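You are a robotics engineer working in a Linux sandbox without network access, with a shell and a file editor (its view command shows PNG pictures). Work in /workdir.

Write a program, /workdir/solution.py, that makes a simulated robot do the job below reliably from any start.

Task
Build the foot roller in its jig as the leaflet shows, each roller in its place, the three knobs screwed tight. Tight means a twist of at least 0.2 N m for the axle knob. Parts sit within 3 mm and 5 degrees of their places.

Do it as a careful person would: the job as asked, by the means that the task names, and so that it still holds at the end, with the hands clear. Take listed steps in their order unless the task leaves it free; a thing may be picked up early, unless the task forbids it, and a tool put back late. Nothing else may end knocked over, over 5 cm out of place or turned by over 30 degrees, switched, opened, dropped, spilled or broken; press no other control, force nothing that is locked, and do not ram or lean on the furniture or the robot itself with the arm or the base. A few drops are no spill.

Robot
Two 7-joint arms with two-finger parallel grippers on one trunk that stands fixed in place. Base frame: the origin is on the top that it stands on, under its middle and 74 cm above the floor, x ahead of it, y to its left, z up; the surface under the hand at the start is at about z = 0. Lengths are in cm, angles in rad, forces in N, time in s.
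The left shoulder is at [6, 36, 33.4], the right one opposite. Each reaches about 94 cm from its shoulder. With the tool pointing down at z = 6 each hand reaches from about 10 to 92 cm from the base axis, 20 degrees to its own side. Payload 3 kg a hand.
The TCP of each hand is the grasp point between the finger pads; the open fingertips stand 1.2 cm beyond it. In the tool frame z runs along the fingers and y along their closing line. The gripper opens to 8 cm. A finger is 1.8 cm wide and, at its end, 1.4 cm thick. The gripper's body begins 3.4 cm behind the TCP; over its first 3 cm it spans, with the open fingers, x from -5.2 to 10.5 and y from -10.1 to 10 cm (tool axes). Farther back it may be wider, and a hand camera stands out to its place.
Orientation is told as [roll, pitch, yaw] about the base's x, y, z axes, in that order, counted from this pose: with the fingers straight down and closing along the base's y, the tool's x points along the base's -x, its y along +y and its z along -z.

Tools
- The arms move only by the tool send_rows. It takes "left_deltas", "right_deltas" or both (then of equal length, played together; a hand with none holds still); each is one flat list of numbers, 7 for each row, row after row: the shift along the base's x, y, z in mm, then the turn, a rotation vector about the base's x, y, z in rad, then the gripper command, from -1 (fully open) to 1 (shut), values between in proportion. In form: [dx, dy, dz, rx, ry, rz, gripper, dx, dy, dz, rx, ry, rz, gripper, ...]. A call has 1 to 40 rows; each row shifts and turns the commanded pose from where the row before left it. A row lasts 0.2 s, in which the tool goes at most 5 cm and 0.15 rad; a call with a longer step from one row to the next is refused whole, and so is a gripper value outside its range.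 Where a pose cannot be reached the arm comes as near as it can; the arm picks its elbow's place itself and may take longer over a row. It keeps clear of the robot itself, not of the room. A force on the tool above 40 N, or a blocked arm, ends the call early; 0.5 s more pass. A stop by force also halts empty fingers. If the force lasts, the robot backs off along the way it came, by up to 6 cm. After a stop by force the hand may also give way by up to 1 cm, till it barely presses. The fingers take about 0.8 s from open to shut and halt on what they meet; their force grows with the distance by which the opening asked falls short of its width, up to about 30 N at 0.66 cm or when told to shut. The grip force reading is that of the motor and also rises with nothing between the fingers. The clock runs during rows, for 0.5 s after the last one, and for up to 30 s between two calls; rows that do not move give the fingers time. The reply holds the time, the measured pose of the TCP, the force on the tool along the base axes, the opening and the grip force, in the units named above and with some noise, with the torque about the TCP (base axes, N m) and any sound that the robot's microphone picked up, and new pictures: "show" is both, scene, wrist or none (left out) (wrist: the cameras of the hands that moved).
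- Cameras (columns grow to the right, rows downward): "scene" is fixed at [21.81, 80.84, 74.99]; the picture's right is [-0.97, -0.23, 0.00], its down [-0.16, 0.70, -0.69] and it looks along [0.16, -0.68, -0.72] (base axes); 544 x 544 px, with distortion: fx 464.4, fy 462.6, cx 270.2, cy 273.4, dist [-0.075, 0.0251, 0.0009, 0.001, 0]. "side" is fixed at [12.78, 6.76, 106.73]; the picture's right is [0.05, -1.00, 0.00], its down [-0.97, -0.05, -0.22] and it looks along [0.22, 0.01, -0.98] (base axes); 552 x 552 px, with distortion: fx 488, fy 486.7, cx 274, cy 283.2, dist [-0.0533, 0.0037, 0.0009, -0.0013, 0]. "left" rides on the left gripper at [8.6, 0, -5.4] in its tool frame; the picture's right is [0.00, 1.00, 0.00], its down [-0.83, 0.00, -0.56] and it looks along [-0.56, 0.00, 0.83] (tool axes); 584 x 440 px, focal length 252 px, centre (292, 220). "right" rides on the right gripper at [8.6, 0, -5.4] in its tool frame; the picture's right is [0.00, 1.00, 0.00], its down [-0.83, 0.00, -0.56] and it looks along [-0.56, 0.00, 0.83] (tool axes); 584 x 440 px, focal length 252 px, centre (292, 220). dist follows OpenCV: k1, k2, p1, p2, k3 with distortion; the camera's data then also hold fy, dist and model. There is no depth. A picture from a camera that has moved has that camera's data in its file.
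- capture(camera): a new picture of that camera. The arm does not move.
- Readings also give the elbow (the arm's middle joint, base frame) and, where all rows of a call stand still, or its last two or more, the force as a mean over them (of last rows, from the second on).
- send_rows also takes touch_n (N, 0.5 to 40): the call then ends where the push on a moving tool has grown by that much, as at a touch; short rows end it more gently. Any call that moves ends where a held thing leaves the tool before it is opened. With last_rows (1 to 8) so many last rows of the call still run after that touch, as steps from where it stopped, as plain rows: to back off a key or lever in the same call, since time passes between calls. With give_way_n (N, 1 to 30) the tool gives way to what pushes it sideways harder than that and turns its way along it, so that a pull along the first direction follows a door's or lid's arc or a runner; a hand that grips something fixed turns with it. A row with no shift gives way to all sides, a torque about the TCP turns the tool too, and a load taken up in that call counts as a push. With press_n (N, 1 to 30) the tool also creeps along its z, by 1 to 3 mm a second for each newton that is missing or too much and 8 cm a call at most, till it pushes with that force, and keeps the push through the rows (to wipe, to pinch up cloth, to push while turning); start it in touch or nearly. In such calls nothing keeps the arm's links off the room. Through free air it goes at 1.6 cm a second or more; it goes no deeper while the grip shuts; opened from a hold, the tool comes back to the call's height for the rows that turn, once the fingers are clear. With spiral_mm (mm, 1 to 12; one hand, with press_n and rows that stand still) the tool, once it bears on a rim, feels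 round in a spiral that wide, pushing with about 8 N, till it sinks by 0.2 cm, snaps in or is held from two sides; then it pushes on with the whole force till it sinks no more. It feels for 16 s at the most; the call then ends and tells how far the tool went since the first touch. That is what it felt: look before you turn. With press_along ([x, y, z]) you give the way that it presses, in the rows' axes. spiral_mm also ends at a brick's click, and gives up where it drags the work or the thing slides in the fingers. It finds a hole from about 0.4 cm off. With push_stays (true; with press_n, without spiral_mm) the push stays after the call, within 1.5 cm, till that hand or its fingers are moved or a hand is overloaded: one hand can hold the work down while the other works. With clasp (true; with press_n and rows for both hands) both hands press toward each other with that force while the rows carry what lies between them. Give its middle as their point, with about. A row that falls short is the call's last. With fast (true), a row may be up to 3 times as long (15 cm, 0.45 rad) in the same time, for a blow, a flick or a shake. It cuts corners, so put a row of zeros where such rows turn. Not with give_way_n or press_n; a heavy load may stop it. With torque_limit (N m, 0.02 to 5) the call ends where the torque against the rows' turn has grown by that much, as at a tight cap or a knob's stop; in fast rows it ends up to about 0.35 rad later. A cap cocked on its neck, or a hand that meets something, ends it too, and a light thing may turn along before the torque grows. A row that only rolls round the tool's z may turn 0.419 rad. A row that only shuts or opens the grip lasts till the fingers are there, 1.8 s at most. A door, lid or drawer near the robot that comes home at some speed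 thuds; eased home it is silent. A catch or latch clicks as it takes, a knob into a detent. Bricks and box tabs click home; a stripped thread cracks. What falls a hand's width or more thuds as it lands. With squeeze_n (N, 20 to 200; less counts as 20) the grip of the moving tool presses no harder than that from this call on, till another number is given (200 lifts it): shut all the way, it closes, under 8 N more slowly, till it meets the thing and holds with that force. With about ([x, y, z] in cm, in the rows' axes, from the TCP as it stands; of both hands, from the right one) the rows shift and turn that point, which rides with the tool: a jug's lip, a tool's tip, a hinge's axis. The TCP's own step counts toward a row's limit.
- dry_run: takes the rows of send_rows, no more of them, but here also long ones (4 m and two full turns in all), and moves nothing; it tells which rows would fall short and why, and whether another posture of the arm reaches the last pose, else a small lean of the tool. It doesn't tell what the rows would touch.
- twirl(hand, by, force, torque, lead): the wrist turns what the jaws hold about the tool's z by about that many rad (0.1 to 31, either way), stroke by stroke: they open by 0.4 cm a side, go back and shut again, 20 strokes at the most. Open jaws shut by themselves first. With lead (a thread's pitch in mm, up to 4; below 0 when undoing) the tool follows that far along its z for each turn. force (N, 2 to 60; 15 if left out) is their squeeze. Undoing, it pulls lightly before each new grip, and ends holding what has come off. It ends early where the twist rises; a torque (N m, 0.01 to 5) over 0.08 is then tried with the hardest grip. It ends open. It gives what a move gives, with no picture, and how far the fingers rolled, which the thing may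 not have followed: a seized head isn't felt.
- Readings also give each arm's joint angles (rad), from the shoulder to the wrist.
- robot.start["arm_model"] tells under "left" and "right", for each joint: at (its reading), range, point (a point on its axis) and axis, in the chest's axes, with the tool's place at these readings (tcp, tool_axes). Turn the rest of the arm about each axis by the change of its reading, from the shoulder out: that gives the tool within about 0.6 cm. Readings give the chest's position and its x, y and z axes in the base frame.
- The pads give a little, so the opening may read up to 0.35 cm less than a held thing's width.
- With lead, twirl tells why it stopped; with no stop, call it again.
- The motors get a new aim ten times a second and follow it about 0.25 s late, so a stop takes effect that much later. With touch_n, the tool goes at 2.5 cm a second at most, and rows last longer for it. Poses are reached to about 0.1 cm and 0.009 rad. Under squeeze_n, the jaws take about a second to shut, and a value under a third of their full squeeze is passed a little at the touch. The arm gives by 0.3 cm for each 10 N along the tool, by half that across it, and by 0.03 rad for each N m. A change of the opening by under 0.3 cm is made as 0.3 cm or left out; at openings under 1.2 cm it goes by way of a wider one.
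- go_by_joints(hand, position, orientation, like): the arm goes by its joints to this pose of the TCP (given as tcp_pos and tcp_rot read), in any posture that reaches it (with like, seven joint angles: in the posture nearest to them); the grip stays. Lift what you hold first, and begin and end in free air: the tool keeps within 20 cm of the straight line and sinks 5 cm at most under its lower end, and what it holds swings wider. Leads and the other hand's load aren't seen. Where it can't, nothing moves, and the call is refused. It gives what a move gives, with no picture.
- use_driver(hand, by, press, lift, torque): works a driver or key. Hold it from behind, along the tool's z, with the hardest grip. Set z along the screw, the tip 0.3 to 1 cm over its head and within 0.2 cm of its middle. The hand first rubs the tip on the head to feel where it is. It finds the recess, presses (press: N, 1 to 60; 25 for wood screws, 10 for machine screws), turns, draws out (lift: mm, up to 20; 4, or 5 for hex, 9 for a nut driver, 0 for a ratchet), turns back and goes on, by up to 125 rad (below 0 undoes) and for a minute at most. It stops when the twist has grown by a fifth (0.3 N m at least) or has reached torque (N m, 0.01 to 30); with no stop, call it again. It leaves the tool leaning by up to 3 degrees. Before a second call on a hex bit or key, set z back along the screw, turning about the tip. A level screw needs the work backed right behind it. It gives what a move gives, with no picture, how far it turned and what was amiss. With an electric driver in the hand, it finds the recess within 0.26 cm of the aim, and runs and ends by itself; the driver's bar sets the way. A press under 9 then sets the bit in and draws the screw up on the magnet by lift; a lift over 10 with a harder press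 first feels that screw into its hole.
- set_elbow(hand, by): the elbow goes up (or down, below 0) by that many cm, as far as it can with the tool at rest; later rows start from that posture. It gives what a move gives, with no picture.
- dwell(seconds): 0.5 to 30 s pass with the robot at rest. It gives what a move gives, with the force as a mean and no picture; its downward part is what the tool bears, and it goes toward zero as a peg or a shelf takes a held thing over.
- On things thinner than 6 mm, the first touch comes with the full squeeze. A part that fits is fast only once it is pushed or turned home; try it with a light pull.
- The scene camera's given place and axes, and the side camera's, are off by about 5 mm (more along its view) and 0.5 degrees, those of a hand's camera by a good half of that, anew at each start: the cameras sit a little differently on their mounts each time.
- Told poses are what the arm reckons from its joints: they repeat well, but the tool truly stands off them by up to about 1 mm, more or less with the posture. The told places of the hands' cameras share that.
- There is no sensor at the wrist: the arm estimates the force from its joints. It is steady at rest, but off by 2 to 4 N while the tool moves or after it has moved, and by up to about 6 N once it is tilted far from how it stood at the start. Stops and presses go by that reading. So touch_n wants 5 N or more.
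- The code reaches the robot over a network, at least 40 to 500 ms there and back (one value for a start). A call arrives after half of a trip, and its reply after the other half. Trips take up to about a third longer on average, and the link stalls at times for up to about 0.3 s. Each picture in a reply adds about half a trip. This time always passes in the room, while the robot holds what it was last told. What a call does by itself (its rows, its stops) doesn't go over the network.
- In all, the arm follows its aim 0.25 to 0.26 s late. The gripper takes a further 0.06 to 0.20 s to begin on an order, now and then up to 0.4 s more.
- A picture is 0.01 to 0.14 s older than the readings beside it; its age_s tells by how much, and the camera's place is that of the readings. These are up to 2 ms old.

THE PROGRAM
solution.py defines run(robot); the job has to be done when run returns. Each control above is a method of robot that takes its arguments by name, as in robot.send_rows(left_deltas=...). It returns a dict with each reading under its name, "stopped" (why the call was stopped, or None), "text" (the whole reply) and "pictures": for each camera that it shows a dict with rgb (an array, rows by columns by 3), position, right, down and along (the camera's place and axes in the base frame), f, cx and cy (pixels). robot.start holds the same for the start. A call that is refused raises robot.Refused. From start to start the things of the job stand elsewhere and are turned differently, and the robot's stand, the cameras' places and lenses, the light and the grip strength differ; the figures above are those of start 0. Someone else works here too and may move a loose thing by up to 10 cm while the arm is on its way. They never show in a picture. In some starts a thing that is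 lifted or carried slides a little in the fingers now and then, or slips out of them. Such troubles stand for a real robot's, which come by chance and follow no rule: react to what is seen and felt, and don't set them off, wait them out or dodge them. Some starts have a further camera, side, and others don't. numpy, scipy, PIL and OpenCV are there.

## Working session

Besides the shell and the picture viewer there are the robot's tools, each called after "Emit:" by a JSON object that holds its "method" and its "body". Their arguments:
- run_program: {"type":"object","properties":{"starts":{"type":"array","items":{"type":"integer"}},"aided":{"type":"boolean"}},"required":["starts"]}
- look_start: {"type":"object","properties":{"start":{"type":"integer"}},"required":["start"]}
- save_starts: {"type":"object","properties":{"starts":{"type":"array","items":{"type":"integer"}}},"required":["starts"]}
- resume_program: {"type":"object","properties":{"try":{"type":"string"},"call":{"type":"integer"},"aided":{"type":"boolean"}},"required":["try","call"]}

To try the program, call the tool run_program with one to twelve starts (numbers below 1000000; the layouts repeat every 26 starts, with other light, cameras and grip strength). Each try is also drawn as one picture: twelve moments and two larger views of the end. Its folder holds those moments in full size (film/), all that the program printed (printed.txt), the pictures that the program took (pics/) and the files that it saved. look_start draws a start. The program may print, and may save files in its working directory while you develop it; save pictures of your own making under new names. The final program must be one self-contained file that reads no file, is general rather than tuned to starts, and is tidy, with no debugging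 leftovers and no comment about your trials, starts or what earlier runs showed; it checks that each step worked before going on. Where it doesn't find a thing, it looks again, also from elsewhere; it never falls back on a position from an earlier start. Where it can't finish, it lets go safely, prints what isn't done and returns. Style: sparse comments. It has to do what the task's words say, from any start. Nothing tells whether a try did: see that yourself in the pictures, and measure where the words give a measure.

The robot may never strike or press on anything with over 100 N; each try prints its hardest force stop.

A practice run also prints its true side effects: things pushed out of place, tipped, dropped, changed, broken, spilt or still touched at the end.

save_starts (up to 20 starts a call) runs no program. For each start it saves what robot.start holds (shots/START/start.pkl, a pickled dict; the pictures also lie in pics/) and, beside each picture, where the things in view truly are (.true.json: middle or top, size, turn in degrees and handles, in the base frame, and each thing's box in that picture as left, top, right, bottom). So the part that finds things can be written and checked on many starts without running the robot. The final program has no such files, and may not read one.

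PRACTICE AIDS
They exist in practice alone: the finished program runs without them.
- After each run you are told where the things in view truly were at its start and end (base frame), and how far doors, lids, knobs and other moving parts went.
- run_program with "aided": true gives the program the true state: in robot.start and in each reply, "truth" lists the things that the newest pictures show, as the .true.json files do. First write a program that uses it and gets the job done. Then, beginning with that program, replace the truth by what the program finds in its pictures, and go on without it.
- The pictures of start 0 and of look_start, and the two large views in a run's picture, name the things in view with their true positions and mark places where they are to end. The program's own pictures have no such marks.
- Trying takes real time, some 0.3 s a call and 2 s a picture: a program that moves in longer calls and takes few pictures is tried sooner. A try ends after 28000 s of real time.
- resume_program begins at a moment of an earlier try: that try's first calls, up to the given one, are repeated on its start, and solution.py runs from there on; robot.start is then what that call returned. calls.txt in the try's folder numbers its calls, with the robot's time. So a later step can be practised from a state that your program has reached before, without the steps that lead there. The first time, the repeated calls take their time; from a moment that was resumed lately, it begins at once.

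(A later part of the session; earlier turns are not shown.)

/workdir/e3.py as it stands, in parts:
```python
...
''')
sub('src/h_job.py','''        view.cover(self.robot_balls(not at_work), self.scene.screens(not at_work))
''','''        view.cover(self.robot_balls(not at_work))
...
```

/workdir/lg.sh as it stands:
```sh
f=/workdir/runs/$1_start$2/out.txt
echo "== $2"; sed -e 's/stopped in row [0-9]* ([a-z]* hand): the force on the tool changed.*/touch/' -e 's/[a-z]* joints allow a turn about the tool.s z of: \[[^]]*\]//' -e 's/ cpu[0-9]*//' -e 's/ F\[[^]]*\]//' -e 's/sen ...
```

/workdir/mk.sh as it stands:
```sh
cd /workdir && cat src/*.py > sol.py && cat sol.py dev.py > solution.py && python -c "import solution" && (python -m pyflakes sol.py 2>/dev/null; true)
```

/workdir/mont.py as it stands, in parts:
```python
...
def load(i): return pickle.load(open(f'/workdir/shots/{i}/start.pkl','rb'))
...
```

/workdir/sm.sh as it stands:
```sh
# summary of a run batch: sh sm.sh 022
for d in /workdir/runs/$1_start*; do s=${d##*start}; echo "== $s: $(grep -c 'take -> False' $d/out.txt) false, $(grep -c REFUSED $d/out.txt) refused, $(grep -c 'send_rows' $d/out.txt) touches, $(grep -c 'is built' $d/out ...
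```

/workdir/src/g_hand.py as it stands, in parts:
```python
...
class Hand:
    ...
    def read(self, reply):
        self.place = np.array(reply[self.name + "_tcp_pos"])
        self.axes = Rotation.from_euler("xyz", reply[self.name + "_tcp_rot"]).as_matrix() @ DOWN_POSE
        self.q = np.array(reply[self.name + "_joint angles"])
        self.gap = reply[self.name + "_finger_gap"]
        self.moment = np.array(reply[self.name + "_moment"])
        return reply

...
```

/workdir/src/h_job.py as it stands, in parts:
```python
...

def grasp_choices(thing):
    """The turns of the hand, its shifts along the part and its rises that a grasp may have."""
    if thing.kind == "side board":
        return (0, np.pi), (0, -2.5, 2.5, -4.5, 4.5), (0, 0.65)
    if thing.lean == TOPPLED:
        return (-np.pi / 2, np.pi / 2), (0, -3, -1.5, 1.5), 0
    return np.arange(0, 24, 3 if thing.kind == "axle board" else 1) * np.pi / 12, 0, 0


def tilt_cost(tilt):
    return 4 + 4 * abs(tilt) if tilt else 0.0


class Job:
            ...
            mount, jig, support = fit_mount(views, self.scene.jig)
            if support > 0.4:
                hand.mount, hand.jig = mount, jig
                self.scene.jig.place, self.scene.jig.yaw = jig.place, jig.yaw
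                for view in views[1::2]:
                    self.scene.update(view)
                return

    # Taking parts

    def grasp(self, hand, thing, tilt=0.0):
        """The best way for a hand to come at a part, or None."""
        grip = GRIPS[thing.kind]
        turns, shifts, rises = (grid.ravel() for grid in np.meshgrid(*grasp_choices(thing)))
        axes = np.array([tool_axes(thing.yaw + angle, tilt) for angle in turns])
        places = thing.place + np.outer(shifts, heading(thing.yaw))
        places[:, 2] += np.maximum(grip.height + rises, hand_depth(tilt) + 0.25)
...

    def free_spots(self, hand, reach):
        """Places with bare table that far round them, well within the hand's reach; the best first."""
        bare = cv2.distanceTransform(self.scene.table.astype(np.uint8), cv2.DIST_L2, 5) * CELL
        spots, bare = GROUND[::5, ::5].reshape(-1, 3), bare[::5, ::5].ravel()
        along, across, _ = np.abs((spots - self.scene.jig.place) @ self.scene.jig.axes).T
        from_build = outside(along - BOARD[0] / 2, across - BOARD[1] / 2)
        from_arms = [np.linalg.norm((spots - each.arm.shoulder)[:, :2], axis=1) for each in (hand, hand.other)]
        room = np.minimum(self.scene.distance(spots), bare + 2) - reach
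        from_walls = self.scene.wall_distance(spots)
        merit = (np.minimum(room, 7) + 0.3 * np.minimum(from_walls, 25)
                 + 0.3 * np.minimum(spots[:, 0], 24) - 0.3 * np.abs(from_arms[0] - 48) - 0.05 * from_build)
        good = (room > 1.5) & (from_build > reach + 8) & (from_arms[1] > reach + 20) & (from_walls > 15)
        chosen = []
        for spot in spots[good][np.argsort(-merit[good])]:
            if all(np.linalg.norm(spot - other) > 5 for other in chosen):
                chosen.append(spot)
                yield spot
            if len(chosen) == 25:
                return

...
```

```bash
cd /workdir && cp v/mc.pkl v/mc_askew.pkl && cp -r src src_askew && cp src_033/g_hand.py src/g_hand.py && python3 - <<'E'
from ed import *
old=open('src_033/h_job.py').read();new=open('src/h_job.py').read()
def part(s,a,b): i=s.index(a);return s[i:s.index(b,i+1)]
for a,b in (('def grasp_choices','def tilt_cost'),('    # Taking parts','    def free_spots')):
    new=new.replace(part(new,a,b),part(old,a,b))
open('src/h_job.py','w').write(new)
E
sh mk.sh; diff src_033/h_job.py src/h_job.py; python3 t41.py; python3 - <<'E'
import pickle,numpy as np
np.set_printoptions(precision=1,suppress=True)
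A=pickle.load(open('/workdir/v/mc_askew.pkl','rb'));B=pickle.load(open('/workdir/v/mc.pkl','rb'))
for a,b in zip(A,B):
    if (a[5] is None)!=(b[5] is None): print(a[0],a[1],round(a[2],1),a[3][:2],'askew',a[5],'plain',b[5])
E
```

```text
60c60,61
<         view.cover(self.robot_balls(not at_work), self.scene.screens(not at_work))
---
>         view.cover(self.robot_balls(not at_work))
>         view.screen(self.scene.screens(not at_work))
115,117c116,117
<                 self.scene.leaflet = find_leaflet(views, self.scene.table)
<                 for earlier in views if self.scene.leaflet else ():
<                     earlier.cover(solids=self.scene.screens(False))
---
>                 self.scene.place_leaflet(views)
>                 for earlier in views:
123c123
<         self.scene.leaflet = fit_thing(views, self.scene.leaflet, (1.5, 0.8))[0]
---
>         self.scene.place_leaflet(views)
128c128
<         self.scene.leaflet = fit_thing(views, self.scene.leaflet, (1.5, 0.8))[0]
---
>         self.scene.place_leaflet(views)
650 35
7 fluted 1.6 [49.7 27.9] askew 69.42719560810919 plain None
7 fluted 1.6 [47.3 11.7] askew 84.19062629882832 plain None
18 fluted 1.6 [53.   0.6] askew 74.0608431430976 plain None
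```

```bash
cd /workdir && sh mk.sh && python3 -c "import solution" && cmp dev.py dev_plain.py && cp -r src src_034
```

```text
(no output)
```

Emit:
{"method": "run_program", "body": {"starts": [72,118,120,124,110,114,112,109,122,123,125,113], "aided": true}}

```text
start 72: the program ran to its end; ended at 1096 s after 449 calls; force stops 0; side effects: none; picture: runs/034_start72/film.png
truly, at the start (base frame, cm): axle board middle [27.3, 41.9, 7.5], turned -71.0 degrees; side board middle [46.8, 43.9, 0.8], turned -54.0 degrees; fluted roller middle [32.1, -3.4, 1.8], turned -85.0 degrees; studded roller middle [21.7, -15.6, 1.8], turned 155.0 degrees; fluted roller middle [30.4, -12.0, 1.8], turned -4.0 degrees; studded roller middle [12.6, -18.9, 1.8], turned 101.0 degrees; ridged roller middle [22.0, -6.7, 1.8], turned 99.0 degrees; studded roller middle [40.5, -25.3, 1.8], turned 140.0 degrees; fluted roller middle [25.3, 10.1, 1.8], turned 93.0 degrees; studded roller middle [40.4, -15.5, 1.8], turned 133.0 degrees; fluted roller middle [42.4, -5.2, 1.8], turned -173.0 degrees; axle knob middle [17.4, 14.4, 0.9], turned -60.0 degrees; axle knob middle [22.5, 15.7, 0.9], turned -169.0 degrees; axle knob middle [44.1, 23.2, 0.9], turned 16.0 degrees; foot roller leaflet middle [58.4, 6.0, 13.3], turned -90.0 degrees
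truly, at the end (base frame, cm): axle board middle [37.5, 16.0, 8.3], turned -90.0 degrees; side board middle [37.5, 16.0, 14.1], turned 90.0 degrees; fluted roller middle [37.5, 21.7, 4.2], turned -75.0 degrees; studded roller middle [37.5, 10.1, 7.8], turned 52.0 degrees; fluted roller middle [37.5, 10.2, 11.4], turned -95.0 degrees; studded roller middle [37.6, 16.0, 11.4], turned 116.0 degrees; ridged roller middle [37.6, 16.0, 7.8], turned 69.0 degrees; studded roller middle [37.6, 21.7, 7.8], turned -175.0 degrees; fluted roller middle [37.5, 10.2, 4.2], turned 63.0 degrees; studded roller middle [37.5, 16.0, 4.2], turned 87.0 degrees; fluted roller middle [37.5, 21.7, 11.4], turned -98.0 degrees; axle knob middle [37.5, 21.8, 15.8], turned -161.0 degrees; axle knob middle [37.5, 16.0, 15.8], turned -100.0 degrees; axle knob middle [37.5, 10.2, 15.8], turned 107.0 degrees; foot roller leaflet middle [58.4, 6.0, 13.3], turned -90.0 degrees

start 118: the program ran to its end; ended at 1208 s after 443 calls; force stops 0; side effects: none; picture: runs/034_start118/film.png
truly, at the start (base frame, cm): axle board middle [28.2, 36.0, 7.5], turned -88.0 degrees; side board middle [48.1, 33.1, 0.8], turned 27.0 degrees; fluted roller middle [38.8, -35.4, 1.8], turned 101.0 degrees; studded roller middle [37.2, -26.2, 1.8], turned -52.0 degrees; fluted roller middle [22.7, -38.3, 1.8], turned -4.0 degrees; studded roller middle [23.2, 10.4, 1.8], turned -5.0 degrees; ridged roller middle [29.0, -19.1, 1.8], turned 141.0 degrees; studded roller middle [29.2, -5.7, 1.8], turned 1.0 degrees; fluted roller middle [20.4, -18.5, 1.8], turned -98.0 degrees; studded roller middle [19.3, -27.3, 1.8], turned 16.0 degrees; fluted roller middle [28.6, -30.3, 1.8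], turned -66.0 degrees; axle knob middle [21.5, 22.8, 0.9], turned -154.0 degrees; axle knob middle [14.0, 10.5, 0.9], turned -98.0 degrees; axle knob middle [18.3, -4.0, 0.9], turned 103.0 degrees; foot roller leaflet middle [55.0, 0.6, 13.3], turned -88.0 degrees
truly, at the end (base frame, cm): axle board middle [37.5, 6.0, 8.3], turned -90.0 degrees; side board middle [37.5, 6.0, 14.1], turned 90.0 degrees; fluted roller middle [37.4, 0.1, 4.2], turned -168.0 degrees; studded roller middle [37.5, 11.8, 7.8], turned -143.0 degrees; fluted roller middle [37.5, 11.8, 11.4], turned -92.0 degrees; studded roller middle [37.5, 5.9, 4.2], turned -95.0 degrees; ridged roller middle [37.5, 5.9, 7.8], turned -99.0 degrees; studded roller middle [37.5, 0.2, 7.8], turned -103.0 degrees; fluted roller middle [37.5, 11.7, 4.2], turned -69.0 degrees; studded roller middle [37.4, 6.0, 11.4], turned 90.0 degrees; fluted roller middle [37.5, 0.1, 11.4], turned -111.0 degrees; axle knob middle [37.5, 0.2, 15.8], turned 96.0 degrees; axle knob middle [37.5, 11.8, 15.8], turned 135.0 degrees; axle knob middle [37.5, 6.0, 15.8], turned 21.0 degrees; foot roller leaflet middle [55.0, 0.6, 13.3], turned -88.0 degrees

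start 120: the program ran to its end; ended at 1107 s after 402 calls; force stops 0; side effects: none; picture: runs/034_start120/film.png
truly, at the start (base frame, cm): axle board middle [26.8, 41.8, 7.5], turned -107.0 degrees; side board middle [21.3, 21.6, 0.8], turned 2.0 degrees; fluted roller middle [39.4, -33.2, 1.8], turned 52.0 degrees; studded roller middle [22.8, -14.2, 1.8], turned -152.0 degrees; fluted roller middle [28.5, 7.2, 1.8], turned -162.0 degrees; studded roller middle [21.4, 13.2, 1.8], turned 160.0 degrees; ridged roller middle [14.6, -22.1, 1.8], turned 43.0 degrees; studded roller middle [53.8, -21.2, 1.8], turned -135.0 degrees; fluted roller middle [33.7, -9.4, 1.8], turned -177.0 degrees; studded roller middle [24.1, -26.0, 1.8], turned -51.0 degrees; fluted roller middle [16.8, 5.6, 1.8], turned -2.0 degrees; axle knob middle [42.1, 21.1, 0.9], turned -118.0 degrees; axle knob middle [42.3, 32.8, 0.9], turned -149.0 degrees; axle knob middle [29.3, -19.4, 0.9], turned 24.0 degrees; foot roller leaflet middle [57.9, 9.2, 13.3], turned -91.0 degrees
truly, at the end (base frame, cm): axle board middle [37.5, 6.0, 8.3], turned -90.0 degrees; side board middle [37.5, 5.9, 14.1], turned -90.0 degrees; fluted roller middle [37.5, 11.7, 4.2], turned 51.0 degrees; studded roller middle [37.5, 0.1, 7.8], turned 115.0 degrees; fluted roller middle [37.5, 11.7, 11.4], turned 107.0 degrees; studded roller middle [37.5, 6.0, 4.2], turned 25.0 degrees; ridged roller middle [37.5, 5.9, 7.8], turned 73.0 degrees; studded roller middle [37.5, 11.7, 7.8], turned -136.0 degrees; fluted roller middle [37.5, 0.2, 4.2], turned -133.0 degrees; studded roller middle [37.5, 6.0, 11.4], turned 8.0 degrees; fluted roller middle [37.5, 0.2, 11.4], turned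 59.0 degrees; axle knob middle [37.5, 11.8, 15.8], turned -48.0 degrees; axle knob middle [37.5, 0.2, 15.8], turned 133.0 degrees; axle knob middle [37.5, 6.0, 15.8], turned 152.0 degrees; foot roller leaflet middle [57.9, 9.2, 13.3], turned -91.0 degrees

start 124: the program ran to its end; ended at 1167 s after 472 calls; force stops 0; side effects: none; picture: runs/034_start124/film.png
truly, at the start (base frame, cm): axle board middle [27.3, 41.9, 7.5], turned -71.0 degrees; side board middle [46.8, 43.9, 0.8], turned -54.0 degrees; fluted roller middle [32.1, -3.4, 1.8], turned -85.0 degrees; studded roller middle [21.7, -15.6, 1.8], turned 155.0 degrees; fluted roller middle [30.4, -12.0, 1.8], turned -4.0 degrees; studded roller middle [12.6, -18.9, 1.8], turned 101.0 degrees; ridged roller middle [22.0, -6.7, 1.8], turned 99.0 degrees; studded roller middle [40.5, -25.3, 1.8], turned 140.0 degrees; fluted roller middle [25.3, 10.1, 1.8], turned 93.0 degrees; studded roller middle [40.4, -15.5, 1.8], turned 133.0 degrees; fluted roller middle [42.4, -5.2, 1.8], turned -173.0 degrees; axle knob middle [17.4, 14.4, 0.9], turned -60.0 degrees; axle knob middle [22.5, 15.7, 0.9], turned -169.0 degrees; axle knob middle [44.1, 23.2, 0.9], turned 16.0 degrees; foot roller leaflet middle [58.4, 6.0, 13.3], turned -90.0 degrees
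truly, at the end (base frame, cm): axle board middle [37.5, 16.0, 8.3], turned -90.0 degrees; side board middle [37.5, 16.0, 14.1], turned 89.0 degrees; fluted roller middle [37.5, 21.8, 4.2], turned 155.0 degrees; studded roller middle [37.5, 10.3, 7.8], turned 34.0 degrees; fluted roller middle [37.4, 10.2, 11.4], turned -93.0 degrees; studded roller middle [37.5, 16.0, 11.4], turned 116.0 degrees; ridged roller middle [37.5, 16.0, 7.8], turned 69.0 degrees; studded roller middle [37.5, 21.8, 7.8], turned -178.0 degrees; fluted roller middle [37.5, 10.3, 4.2], turned 64.0 degrees; studded roller middle [37.5, 16.1, 4.2], turned 61.0 degrees; fluted roller middle [37.6, 21.8, 11.4], turned -99.0 degrees; axle knob middle [37.5, 21.8, 15.8], turned -166.0 degrees; axle knob middle [37.5, 10.2, 15.8], turned 4.0 degrees; axle knob middle [37.5, 16.0, 15.8], turned 108.0 degrees; foot roller leaflet middle [58.4, 6.0, 13.3], turned -90.0 degrees

start 110: the program ran to its end; ended at 1037 s after 408 calls; force stops 0; side effects: none; picture: runs/034_start110/film.png
truly, at the start (base frame, cm): axle board middle [10.3, 23.7, 7.5], turned 15.0 degrees; side board middle [32.8, 34.5, 0.8], turned -113.0 degrees; fluted roller middle [48.0, -43.1, 1.8], turned -136.0 degrees; studded roller middle [43.4, -30.5, 1.8], turned 33.0 degrees; fluted roller middle [41.6, -15.4, 1.8], turned -130.0 degrees; studded roller middle [30.4, 17.7, 1.8], turned -39.0 degrees; ridged roller middle [53.3, -18.6, 1.8], turned 142.0 degrees; studded roller middle [24.0, -33.6, 1.8], turned 43.0 degrees; fluted roller middle [34.6, -34.7, 1.8], turned -54.0 degrees; studded roller middle [29.5, -14.4, 1.8], turned 114.0 degrees; fluted roller middle [45.3, -5.5, 1.8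], turned -154.0 degrees; axle knob middle [43.4, 19.4, 0.9], turned -19.0 degrees; axle knob middle [22.5, -16.1, 0.9], turned 81.0 degrees; axle knob middle [33.8, -20.7, 0.9], turned 106.0 degrees; foot roller leaflet middle [61.4, 10.2, 13.3], turned -93.0 degrees
truly, at the end (base frame, cm): axle board middle [37.5, 1.0, 8.3], turned -90.0 degrees; side board middle [37.5, 1.0, 14.1], turned -91.0 degrees; fluted roller middle [37.4, -4.9, 11.4], turned 149.0 degrees; studded roller middle [37.5, 6.7, 7.8], turned -43.0 degrees; fluted roller middle [37.5, 6.7, 4.2], turned -10.0 degrees; studded roller middle [37.4, -4.9, 7.8], turned 50.0 degrees; ridged roller middle [37.5, 0.9, 7.8], turned 156.0 degrees; studded roller middle [37.5, 1.0, 11.4], turned 102.0 degrees; fluted roller middle [37.5, 6.8, 11.4], turned 52.0 degrees; studded roller middle [37.5, 0.9, 4.2], turned -142.0 degrees; fluted roller middle [37.5, -4.9, 4.2], turned -139.0 degrees; axle knob middle [37.5, 1.0, 15.8], turned -145.0 degrees; axle knob middle [37.5, 6.8, 15.8], turned -134.0 degrees; axle knob middle [37.5, -4.8, 15.8], turned 16.0 degrees

start 114: the program ran to its end; ended at 1159 s after 476 calls; force stops 0; side effects: none; picture: runs/034_start114/film.png
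truly, at the start (base frame, cm): axle board middle [24.4, 37.3, 7.5], turned 96.0 degrees; side board middle [35.7, 41.2, 0.8], turned -86.0 degrees; fluted roller middle [24.6, -3.2, 1.8], turned 160.0 degrees; studded roller middle [31.0, -18.6, 1.8], turned -106.0 degrees; fluted roller middle [9.0, -12.9, 1.8], turned -131.0 degrees; studded roller middle [33.0, -11.0, 1.8], turned 155.0 degrees; ridged roller middle [7.5, 9.0, 1.8], turned -124.0 degrees; studded roller middle [60.5, -9.7, 1.8], turned -86.0 degrees; fluted roller middle [17.1, 23.2, 1.8], turned -171.0 degrees; studded roller middle [26.9, 8.7, 1.8], turned -135.0 degrees; fluted roller middle [27.5, -29.2, 1.8], turned 75.0 degrees; axle knob middle [9.0, 21.5, 0.9], turned -158.0 degrees; axle knob middle [27.0, 17.5, 0.9], turned -105.0 degrees; axle knob middle [15.3, 15.7, 0.9], turned 25.0 degrees; foot roller leaflet middle [60.9, 24.1, 13.3], turned -72.0 degrees
truly, at the end (base frame, cm): axle board middle [37.5, 15.9, 8.3], turned 90.0 degrees; side board middle [37.5, 15.9, 14.1], turned 89.0 degrees; fluted roller middle [37.4, 10.2, 4.2], turned 40.0 degrees; studded roller middle [37.5, 21.7, 7.8], turned -31.0 degrees; fluted roller middle [37.5, 21.8, 11.4], turned -12.0 degrees; studded roller middle [37.5, 10.2, 7.8], turned 139.0 degrees; ridged roller middle [37.5, 16.0, 7.8], turned 130.0 degrees; studded roller middle [37.5, 16.0, 11.4], turned -132.0 degrees; fluted roller middle [37.5, 10.1, 11.4], turned 144.0 degrees; studded roller middle [37.5, 15.9, 4.2], turned 135.0 degrees; fluted roller middle [37.5, 21.7, 4.2], turned -165.0 degrees; axle knob middle [37.6, 21.7, 15.8], turned -135.0 degrees; axle knob middle [37.5, 10.1, 15.8], turned -25.0 degrees;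 axle knob middle [37.5, 15.9, 15.8], turned -58.0 degrees; foot roller leaflet middle [60.9, 24.1, 13.3], turned -72.0 degrees

start 112: the program ran to its end; ended at 1198 s after 410 calls; force stops 0; side effects: none; picture: runs/034_start112/film.png
truly, at the start (base frame, cm): axle board middle [4.3, -14.8, 7.5], turned -102.0 degrees; side board middle [29.1, 8.9, 0.8], turned 141.0 degrees; fluted roller middle [57.6, -32.0, 1.8], turned 50.0 degrees; studded roller middle [18.3, -9.2, 1.8], turned -64.0 degrees; fluted roller middle [52.0, -43.8, 1.8], turned 141.0 degrees; studded roller middle [46.1, -25.6, 1.8], turned 121.0 degrees; ridged roller middle [64.8, -38.0, 1.8], turned -126.0 degrees; studded roller middle [54.4, -20.8, 1.8], turned 74.0 degrees; fluted roller middle [44.1, -54.7, 1.8], turned -65.0 degrees; studded roller middle [47.7, -8.7, 1.8], turned -168.0 degrees; fluted roller middle [29.0, -42.8, 1.8], turned -142.0 degrees; axle knob middle [13.8, 8.7, 0.9], turned -11.0 degrees; axle knob middle [24.2, -17.3, 0.9], turned -27.0 degrees; axle knob middle [35.5, -26.8, 0.9], turned 90.0 degrees; foot roller leaflet middle [59.3, 3.9, 13.3], turned -45.0 degrees
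truly, at the end (base frame, cm): axle board middle [36.5, -11.7, 8.3], turned -45.0 degrees; side board middle [36.4, -11.6, 14.1], turned 134.0 degrees; fluted roller middle [40.6, -15.9, 4.2], turned 141.0 degrees; studded roller middle [32.4, -7.5, 7.8], turned -50.0 degrees; fluted roller middle [32.4, -7.5, 4.2], turned -115.0 degrees; studded roller middle [36.4, -11.6, 4.2], turned 75.0 degrees; ridged roller middle [36.4, -11.7, 7.8], turned -35.0 degrees; studded roller middle [40.5, -15.9, 7.8], turned 168.0 degrees; fluted roller middle [40.5, -15.8, 11.4], turned 57.0 degrees; studded roller middle [36.4, -11.7, 11.4], turned -109.0 degrees; fluted roller middle [32.4, -7.5, 11.4], turned -158.0 degrees; axle knob middle [32.4, -7.6, 15.8], turned 23.0 degrees; axle knob middle [36.5, -11.7, 15.8], turned -93.0 degrees; axle knob middle [40.5, -15.8, 15.8], turned 20.0 degrees

start 109: the program ran to its end; ended at 1068 s after 433 calls; force stops 0; side effects: none; picture: runs/034_start109/film.png
truly, at the start (base frame, cm): axle board middle [14.3, 17.6, 7.5], turned 128.0 degrees; side board middle [36.3, 34.6, 0.8], turned 88.0 degrees; fluted roller middle [18.9, -0.8, 1.8], turned 44.0 degrees; studded roller middle [27.1, 16.0, 1.8], turned 150.0 degrees; fluted roller middle [48.9, -3.5, 1.8], turned -69.0 degrees; studded roller middle [27.0, 7.7, 1.8], turned 165.0 degrees; ridged roller middle [50.1, -22.1, 1.8], turned -162.0 degrees; studded roller middle [9.2, -9.7, 1.8], turned 174.0 degrees; fluted roller middle [36.4, -28.3, 1.8], turned 176.0 degrees; studded roller middle [9.0, -19.4, 1.8], turned -40.0 degrees; fluted roller middle [48.4, -12.2, 1.8], turned -78.0 degrees; axle knob middle [50.0, 12.5, 0.9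], turned 62.0 degrees; axle knob middle [29.8, -5.2, 0.9], turned 163.0 degrees; axle knob middle [21.4, -8.9, 0.9], turned 155.0 degrees; foot roller leaflet middle [63.8, 4.4, 13.3], turned -89.0 degrees
truly, at the end (base frame, cm): axle board middle [37.5, 5.9, 8.3], turned 90.0 degrees; side board middle [37.5, 6.0, 14.1], turned -90.0 degrees; fluted roller middle [37.4, 11.7, 11.4], turned -45.0 degrees; studded roller middle [37.4, 5.9, 4.2], turned 31.0 degrees; fluted roller middle [37.4, 0.1, 11.4], turned 173.0 degrees; studded roller middle [37.4, 0.1, 7.8], turned 59.0 degrees; ridged roller middle [37.4, 6.0, 7.8], turned 123.0 degrees; studded roller middle [37.4, 6.0, 11.4], turned -50.0 degrees; fluted roller middle [37.4, 11.7, 4.2], turned 86.0 degrees; studded roller middle [37.4, 11.8, 7.8], turned -29.0 degrees; fluted roller middle [37.5, 0.2, 4.2], turned -17.0 degrees; axle knob middle [37.5, 5.9, 15.8], turned 109.0 degrees; axle knob middle [37.5, 11.7, 15.8], turned 3.0 degrees; axle knob middle [37.4, 0.1, 15.8], turned 63.0 degrees

start 122: the program ran to its end; ended at 1253 s after 446 calls; force stops 0; side effects: none; picture: runs/034_start122/film.png
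truly, at the start (base frame, cm): axle board middle [27.4, 34.4, 7.5], turned -94.0 degrees; side board middle [47.4, 14.3, 0.8], turned -81.0 degrees; fluted roller middle [25.4, -0.2, 1.8], turned 0.0 degrees; studded roller middle [32.6, -20.3, 1.8], turned -102.0 degrees; fluted roller middle [30.9, -34.4, 1.8], turned 176.0 degrees; studded roller middle [46.5, -25.4, 1.8], turned -129.0 degrees; ridged roller middle [16.1, -23.4, 1.8], turned -70.0 degrees; studded roller middle [48.3, -5.3, 1.8], turned 145.0 degrees; fluted roller middle [17.4, 3.0, 1.8], turned -177.0 degrees; studded roller middle [41.3, -18.5, 1.8], turned -89.0 degrees; fluted roller middle [24.3, -14.4, 1.8], turned -80.0 degrees; axle knob middle [23.0, 17.3, 0.9], turned 11.0 degrees; axle knob middle [16.0, -15.4, 0.9], turned 44.0 degrees; axle knob middle [40.0, 27.0, 0.9], turned 135.0 degrees; foot roller leaflet middle [65.2, 9.1, 13.3], turned -93.0 degrees
truly, at the end (base frame, cm): axle board middle [37.5, 11.0, 8.3], turned -90.0 degrees; side board middle [37.5, 11.0, 14.1], turned 90.0 degrees; fluted roller middle [37.5, 5.1, 4.2], turned -30.0 degrees; studded roller middle [37.4, 10.9, 11.4], turned -179.0 degrees; fluted roller middle [37.4, 5.2, 11.4], turned 115.0 degrees; studded roller middle [37.4, 11.0, 4.2], turned 153.0 degrees; ridged roller middle [37.4, 11.0, 7.8], turned 124.0 degrees; studded roller middle [37.4, 5.1, 7.8], turned 34.0 degrees; fluted roller middle [37.5, 16.7, 11.4], turned -103.0 degrees; studded roller middle [37.5, 16.8, 7.8], turned -15.0 degrees; fluted roller middle [37.5, 16.7, 4.2], turned 10.0 degrees; axle knob middle [37.5, 5.2, 15.8], turned -41.0 degrees; axle knob middle [37.5, 11.0, 15.8], turned 60.0 degrees; axle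 knob middle [37.5, 16.8, 15.8], turned 127.0 degrees

start 123: the program ran to its end; ended at 1178 s after 501 calls; force stops 0; side effects: none; picture: runs/034_start123/film.png
truly, at the start (base frame, cm): axle board middle [20.3, 7.0, 7.5], turned 27.0 degrees; side board middle [40.3, 9.6, 0.8], turned 62.0 degrees; fluted roller middle [34.7, -6.4, 1.8], turned -169.0 degrees; studded roller middle [12.1, -17.4, 1.8], turned -29.0 degrees; fluted roller middle [54.8, -67.7, 1.8], turned -108.0 degrees; studded roller middle [25.8, -49.8, 1.8], turned 165.0 degrees; ridged roller middle [46.8, -42.1, 1.8], turned 135.0 degrees; studded roller middle [27.0, -59.5, 1.8], turned 157.0 degrees; fluted roller middle [12.1, -50.0, 1.8], turned -124.0 degrees; studded roller middle [19.7, -61.3, 1.8], turned -17.0 degrees; fluted roller middle [35.9, -44.9, 1.8], turned -104.0 degrees; axle knob middle [25.0, -29.4, 0.9], turned -13.0 degrees; axle knob middle [48.2, -17.8, 0.9], turned -43.0 degrees; axle knob middle [25.2, -6.2, 0.9], turned 145.0 degrees; foot roller leaflet middle [63.6, -20.2, 13.3], turned -87.0 degrees
truly, at the end (base frame, cm): axle board middle [37.5, -24.0, 8.3], turned -90.0 degrees; side board middle [37.5, -23.9, 14.1], turned 89.0 degrees; fluted roller middle [37.4, -29.7, 4.2], turned 161.0 degrees; studded roller middle [37.5, -23.9, 11.4], turned 124.0 degrees; fluted roller middle [37.6, -18.2, 4.2], turned 72.0 degrees; studded roller middle [37.6, -18.1, 7.8], turned 134.0 degrees; ridged roller middle [37.5, -23.9, 7.8], turned -134.0 degrees; studded roller middle [37.5, -24.0, 4.2], turned -172.0 degrees; fluted roller middle [37.6, -18.2, 11.4], turned 149.0 degrees; studded roller middle [37.4,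 -29.7, 7.8], turned -121.0 degrees; fluted roller middle [37.4, -29.8, 11.4], turned -118.0 degrees; axle knob middle [37.5, -18.2, 15.8], turned -74.0 degrees; axle knob middle [37.5, -24.0, 15.8], turned -5.0 degrees; axle knob middle [37.5, -29.8, 15.8], turned 167.0 degrees; foot roller leaflet middle [63.6, -20.2, 13.3], turned -87.0 degrees

start 125: the program ran to its end; ended at 1287 s after 492 calls; force stops 0; side effects: none; picture: runs/034_start125/film.png
truly, at the start (base frame, cm): axle board middle [17.0, 14.6, 7.5], turned 4.0 degrees; side board middle [42.4, 20.7, 0.8], turned -87.0 degrees; fluted roller middle [46.9, -36.4, 1.8], turned 43.0 degrees; studded roller middle [7.6, -10.3, 1.8], turned -162.0 degrees; fluted roller middle [21.3, -18.8, 1.8], turned -18.0 degrees; studded roller middle [29.9, -22.0, 1.8], turned -93.0 degrees; ridged roller middle [14.3, -19.1, 1.8], turned 172.0 degrees; studded roller middle [20.9, -29.7, 1.8], turned -141.0 degrees; fluted roller middle [33.8, -31.5, 1.8], turned 41.0 degrees; studded roller middle [22.8, 5.5, 1.8], turned -153.0 degrees; fluted roller middle [24.1, -52.4, 1.8], turned 55.0 degrees; axle knob middle [26.3, -4.7, 0.9], turned -45.0 degrees; axle knob middle [45.5, -22.1, 0.9], turned -77.0 degrees; axle knob middle [24.0, -37.4, 0.9], turned -8.0 degrees; foot roller leaflet middle [62.0, -9.0, 13.3], turned -90.0 degrees
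truly, at the end (base frame, cm): axle board middle [32.5, -4.0, 8.3], turned 90.0 degrees; side board middle [32.5, -4.0, 14.1], turned -90.0 degrees; fluted roller middle [32.5, 1.7, 4.2], turned 134.0 degrees; studded roller middle [32.5, 1.7, 7.8], turned 4.0 degrees; fluted roller middle [32.5, -9.8, 4.2], turned -108.0 degrees; studded roller middle [32.5, -4.0, 4.2], turned -19.0 degrees; ridged roller middle [32.5, -4.1, 7.8], turned -159.0 degrees; studded roller middle [32.5, -4.1, 11.4], turned -67.0 degrees; fluted roller middle [32.5, -9.9, 11.4], turned 99.0 degrees; studded roller middle [32.5, -9.9, 7.8], turned 86.0 degrees; fluted roller middle [32.5, 1.7, 11.4], turned 177.0 degrees; axle knob middle [32.5, -9.8, 15.8], turned -30.0 degrees; axle knob middle [32.5, -4.0, 15.8], turned 11.0 degrees; axle knob middle [32.5, 1.7, 15.8], turned -167.0 degrees

start 113: the program ran to its end; ended at 1430 s after 505 calls; force stops 0; side effects: none; picture: runs/034_start113/film.png
truly, at the start (base frame, cm): axle board middle [18.0, 6.2, 7.5], turned 5.0 degrees; side board middle [44.8, -0.2, 0.8], turned 134.0 degrees; fluted roller middle [38.7, -60.2, 1.8], turned -98.0 degrees; studded roller middle [24.9, -18.9, 1.8], turned -129.0 degrees; fluted roller middle [25.3, -64.6, 1.8], turned -96.0 degrees; studded roller middle [53.3, -58.5, 1.8], turned 70.0 degrees; ridged roller middle [25.1, -42.5, 1.8], turned 131.0 degrees; studded roller middle [48.1, -48.0, 1.8], turned 149.0 degrees; fluted roller middle [2.5, -49.7, 1.8], turned 74.0 degrees; studded roller middle [49.8, -25.7, 1.8], turned -56.0 degrees; fluted roller middle [39.0, -42.3, 1.8], turned -120.0 degrees; axle knob middle [18.5, -46.3, 0.9], turned -157.0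 degrees; axle knob middle [26.2, -50.6, 0.9], turned -163.0 degrees; axle knob middle [36.6, -51.5, 0.9], turned -173.0 degrees; foot roller leaflet middle [65.5, -30.9, 13.3], turned -87.0 degrees
truly, at the end (base frame, cm): axle board middle [37.5, -24.1, 8.3], turned -90.0 degrees; side board middle [37.6, -24.1, 14.1], turned -90.0 degrees; fluted roller middle [37.5, -18.3, 4.2], turned 8.0 degrees; studded roller middle [37.5, -24.1, 11.4], turned 126.0 degrees; fluted roller middle [37.6, -29.9, 11.4], turned 11.0 degrees; studded roller middle [37.6, -29.9, 7.8], turned 71.0 degrees; ridged roller middle [37.5, -24.1, 7.8], turned -91.0 degrees; studded roller middle [37.6, -24.1, 4.2], turned 119.0 degrees; fluted roller middle [37.5, -18.3, 11.4], turned 89.0 degrees; studded roller middle [37.5, -18.3, 7.8], turned -11.0 degrees; fluted roller middle [37.6, -29.8, 4.2], turned -90.0 degrees; axle knob middle [37.5, -18.3, 15.8], turned 149.0 degrees; axle knob middle [37.5, -24.1, 15.8], turned 112.0 degrees; axle knob middle [37.6, -29.9, 15.8], turned -60.0 degrees
```

```bash
cd /workdir && sh sm.sh 034; ls runs/034_start113; cat runs/034_start113/printed.txt | cut -c1-400 | head -30; sh lg.sh 034 113 260 | grep -A1 twirl | tail -14
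```

```text
== 109: 2 false, 0 refused, 30 touches, 1 built, END 433 1067.5 cpu 39 low shares []
== 110: 1 false, 0 refused, 28 touches, 1 built, END 408 1037.0 cpu 39 low shares []
== 112: 0 false, 0 refused, 33 touches, 1 built, END 410 1198.0 cpu 35 low shares []
== 113: 1 false, 0 refused, 36 touches, 1 built, END 505 1429.8 cpu 50 low shares []
 1 the axle board SLIP.; 1 the side board SLIP.;
== 114: 2 false, 6 refused, 31 touches, 1 built, END 476 1159.3 cpu 50 low shares []
 2 the right arm can't go on.;
== 118: 2 false, 0 refused, 32 touches, 1 built, END 443 1208.0 cpu 46 low shares []
== 120: 1 false, 0 refused, 32 touches, 1 built, END 402 1107.0 cpu 40 low shares []
== 122: 3 false, 0 refused, 26 touches, 1 built, END 446 1252.9 cpu 49 low shares []
== 123: 0 false, 0 refused, 34 touches, 1 built, END 501 1177.8 cpu 57 low shares []
 1 the studded SLIP.;
== 124: 0 false, 0 refused, 45 touches, 1 built, END 472 1166.8 cpu 39 low shares []
 1 the studded SLIP.; 1 the side board SLIP.;
== 125: 1 false, 3 refused, 32 touches, 1 built, END 492 1287.3 cpu 46 low shares []
 1 the axle board SLIP.; 1 the left arm can't go on.;
== 72: 3 false, 0 refused, 26 touches, 1 built, END 449 1096.5 cpu 56 low shares []
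 1 the fluted SLIP.; 1 the studded SLIP.;
calls.pkl
calls.txt
film
film.png
log.pkl
out.txt
pics
printed.txt
solution.py
  #391 twirl {'by': 14.0} [ 37.54 -29.76  16.37] gap 4.19 fingers rolled: 7.714 strokes: 5 stopped: the twist at the wrist rose to the torque asked for
#394 t875 pic65 fit knob,0,15.0
--
  #439 twirl {'by': 2.3} [ 37.49 -24.04  16.97] gap 3.97 fingers rolled: 2.304 strokes: 2
  #441 twirl {'by': 14.0} [ 37.51 -24.08  16.71] gap 4.02 fingers rolled: 13.998 strokes: 6
  #443 twirl {'by': 14.0} [ 37.48 -24.07  16.44] gap 4.13 fingers rolled: 13.998 strokes: 6
  #445 twirl {'by': 14.0} [ 37.5  -24.08  16.34] gap 4.21 fingers rolled: 10.664 strokes: 6 stopped: the twist at the wrist rose to the torque asked for
#448 t1161 pic70 fit knob,1,15.0
--
  #495 twirl {'by': 2.3} [ 37.53 -18.27  17.2 ] gap 3.92 fingers rolled: 2.304 strokes: 2
  #497 twirl {'by': 14.0} [ 37.54 -18.25  16.96] gap 4.02 fingers rolled: 13.998 strokes: 6
  #499 twirl {'by': 14.0} [ 37.5  -18.29  16.66] gap 4.1 fingers rolled: 13.998 strokes: 6
  #501 twirl {'by': 14.0} [ 37.51 -18.25  16.4 ] gap 4.21 fingers rolled: 8.866 strokes: 6 stopped: the twist at the wrist rose to the torque asked for
The foot roller is built and its three knobs are tight.
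```

View /workdir/runs/034_start112/film.png

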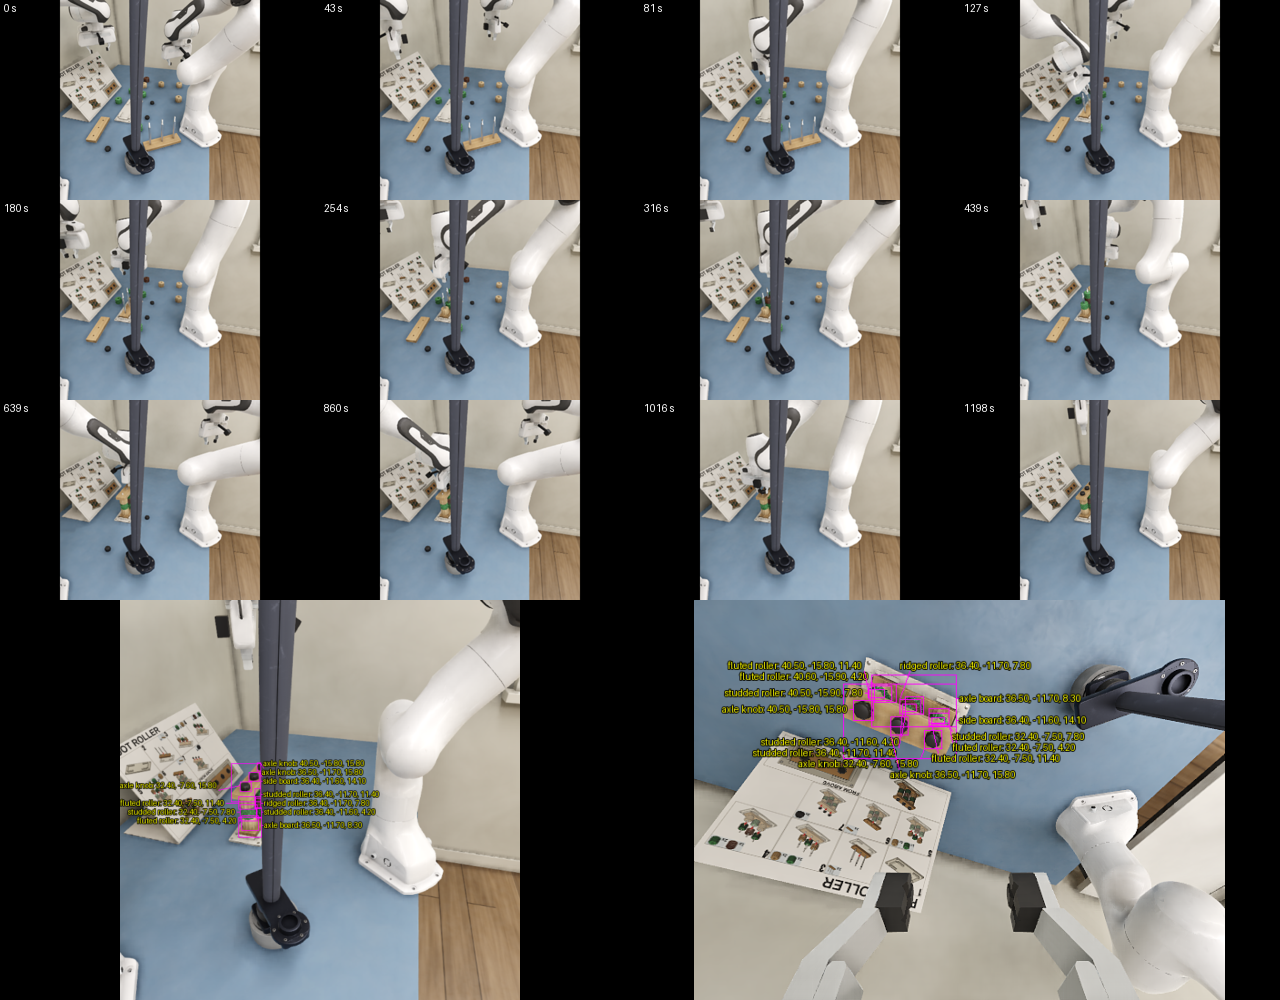

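```bash
cd /workdir && sh lg.sh 034 114 220 | grep -B6 -A3 "can't go on" | head -60; sh lg.sh 034 125 220 | grep -B8 -A4 "can't go on" | head -30
```

```text
  missing set() 15
#39 t73 pic16 fit axle board,0,0.8
#39 t73 pic16 take right axle board@[24.36 37.5 ] cost7.2 tilt0.00 yaw0.9
  #43 REFUSED go_by_joints it found no way there; nothing moved [24.36 37.5  21.4 ] right
  #45 REFUSED go_by_joints it found no way there; nothing moved [24.36 37.5  21.4 ] right
  #47 REFUSED go_by_joints it found no way there; nothing moved [24.36 37.5  21.4 ] right
  #48 travel failed: the right arm can't go on [ 0.96  0.87  0.56  1.17 -0.46  1.24  0.65] [ 0.77  1.06  1.    1.13 -0.85  1.35  0.77]
Trying again: the right arm can't go on.
#48 t87 pic16 recover the right arm can't go on
#48 t87 pic16 fit axle board,0,0.8
#48 t87 pic16 take right axle board@[24.36 37.5 ] cost9.3 tilt0.00 yaw2.5
  #65 pic19 inhand axle board err(tool) [ 0.04 -0.01  0.05] tilt 0 yaw 90.0 vs 89.9
--
  #355 twirl {'by': 14.0} [37.45 10.1  16.57] gap 4.09 fingers rolled: 7.243 strokes: 6 stopped: the twist at the wrist rose to the torque asked for
#358 t682 pic59 fit knob,0,15.0
#358 t682 pic59 take right knob@[15.24 15.71] cost1.6 tilt0.00 yaw-2.1
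  #361 REFUSED go_by_joints it found no way there; nothing moved [15.24 15.71 19.5 ] right
  #363 REFUSED go_by_joints it found no way there; nothing moved [15.24 15.71 19.5 ] right
  #365 REFUSED go_by_joints it found no way there; nothing moved [15.24 15.71 19.5 ] right
  #366 travel failed: the right arm can't go on [ 1.2   0.13  0.17  2.29 -0.04  0.72 -2.75] [ 1.39  0.13  0.    2.29 -0.    0.72 -2.79]
Trying again: the right arm can't go on.
#366 t688 pic59 recover the right arm can't go on
#366 t688 pic59 fit knob,0,15.0
#366 t688 pic59 take right knob@[15.24 15.71] cost3.7 tilt0.00 yaw2.9
  #382 {'touch_n': 6} [37.21 16.03 15.82] gap 2.62 touch
  #420 twirl {'by': 14.0} [32.48 -4.02 16.83] gap 3.9 fingers rolled: 13.998 strokes: 6
  #422 twirl {'by': 14.0} [32.49 -4.09 16.54] gap 4.11 fingers rolled: 13.998 strokes: 6
  #424 twirl {'by': 14.0} [32.49 -4.08 16.31] gap 4.02 fingers rolled: 7.103 strokes: 5 stopped: the twist at the wrist rose to the torque asked for
#427 t1003 pic67 fit knob,1,15.0
#427 t1003 pic67 take left knob@[ 23.94 -37.42] cost6.4 tilt0.00 yaw2.6
  #431 REFUSED go_by_joints it found no way there; nothing moved [ 23.94 -37.42  22.5 ] left
  #433 REFUSED go_by_joints it found no way there; nothing moved [ 23.94 -37.42  22.5 ] left
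  #435 REFUSED go_by_joints it found no way there; nothing moved [ 23.94 -37.42  22.5 ] left
  #436 travel failed: the left arm can't go on [ 0.86  0.91  0.77  1.18 -0.62  1.29 -2.07] [ 0.77  1.04  1.    1.13 -0.83  1.36 -2.  ]
Trying again: the left arm can't go on.
#436 t1016 pic67 recover the left arm can't go on
#436 t1016 pic67 fit knob,1,15.0
#436 t1016 pic67 take right knob@[ 23.94 -37.42] cost6.5 tilt0.60 yaw2.9
#449 t1039 pic69 set_aside right
  #451 POSTURE [ 0.26 -0.01  0.34  1.7   0.    1.45 -3.25] [ 0.6  -0.    0.    1.69 -0.    1.45 -3.25]
```

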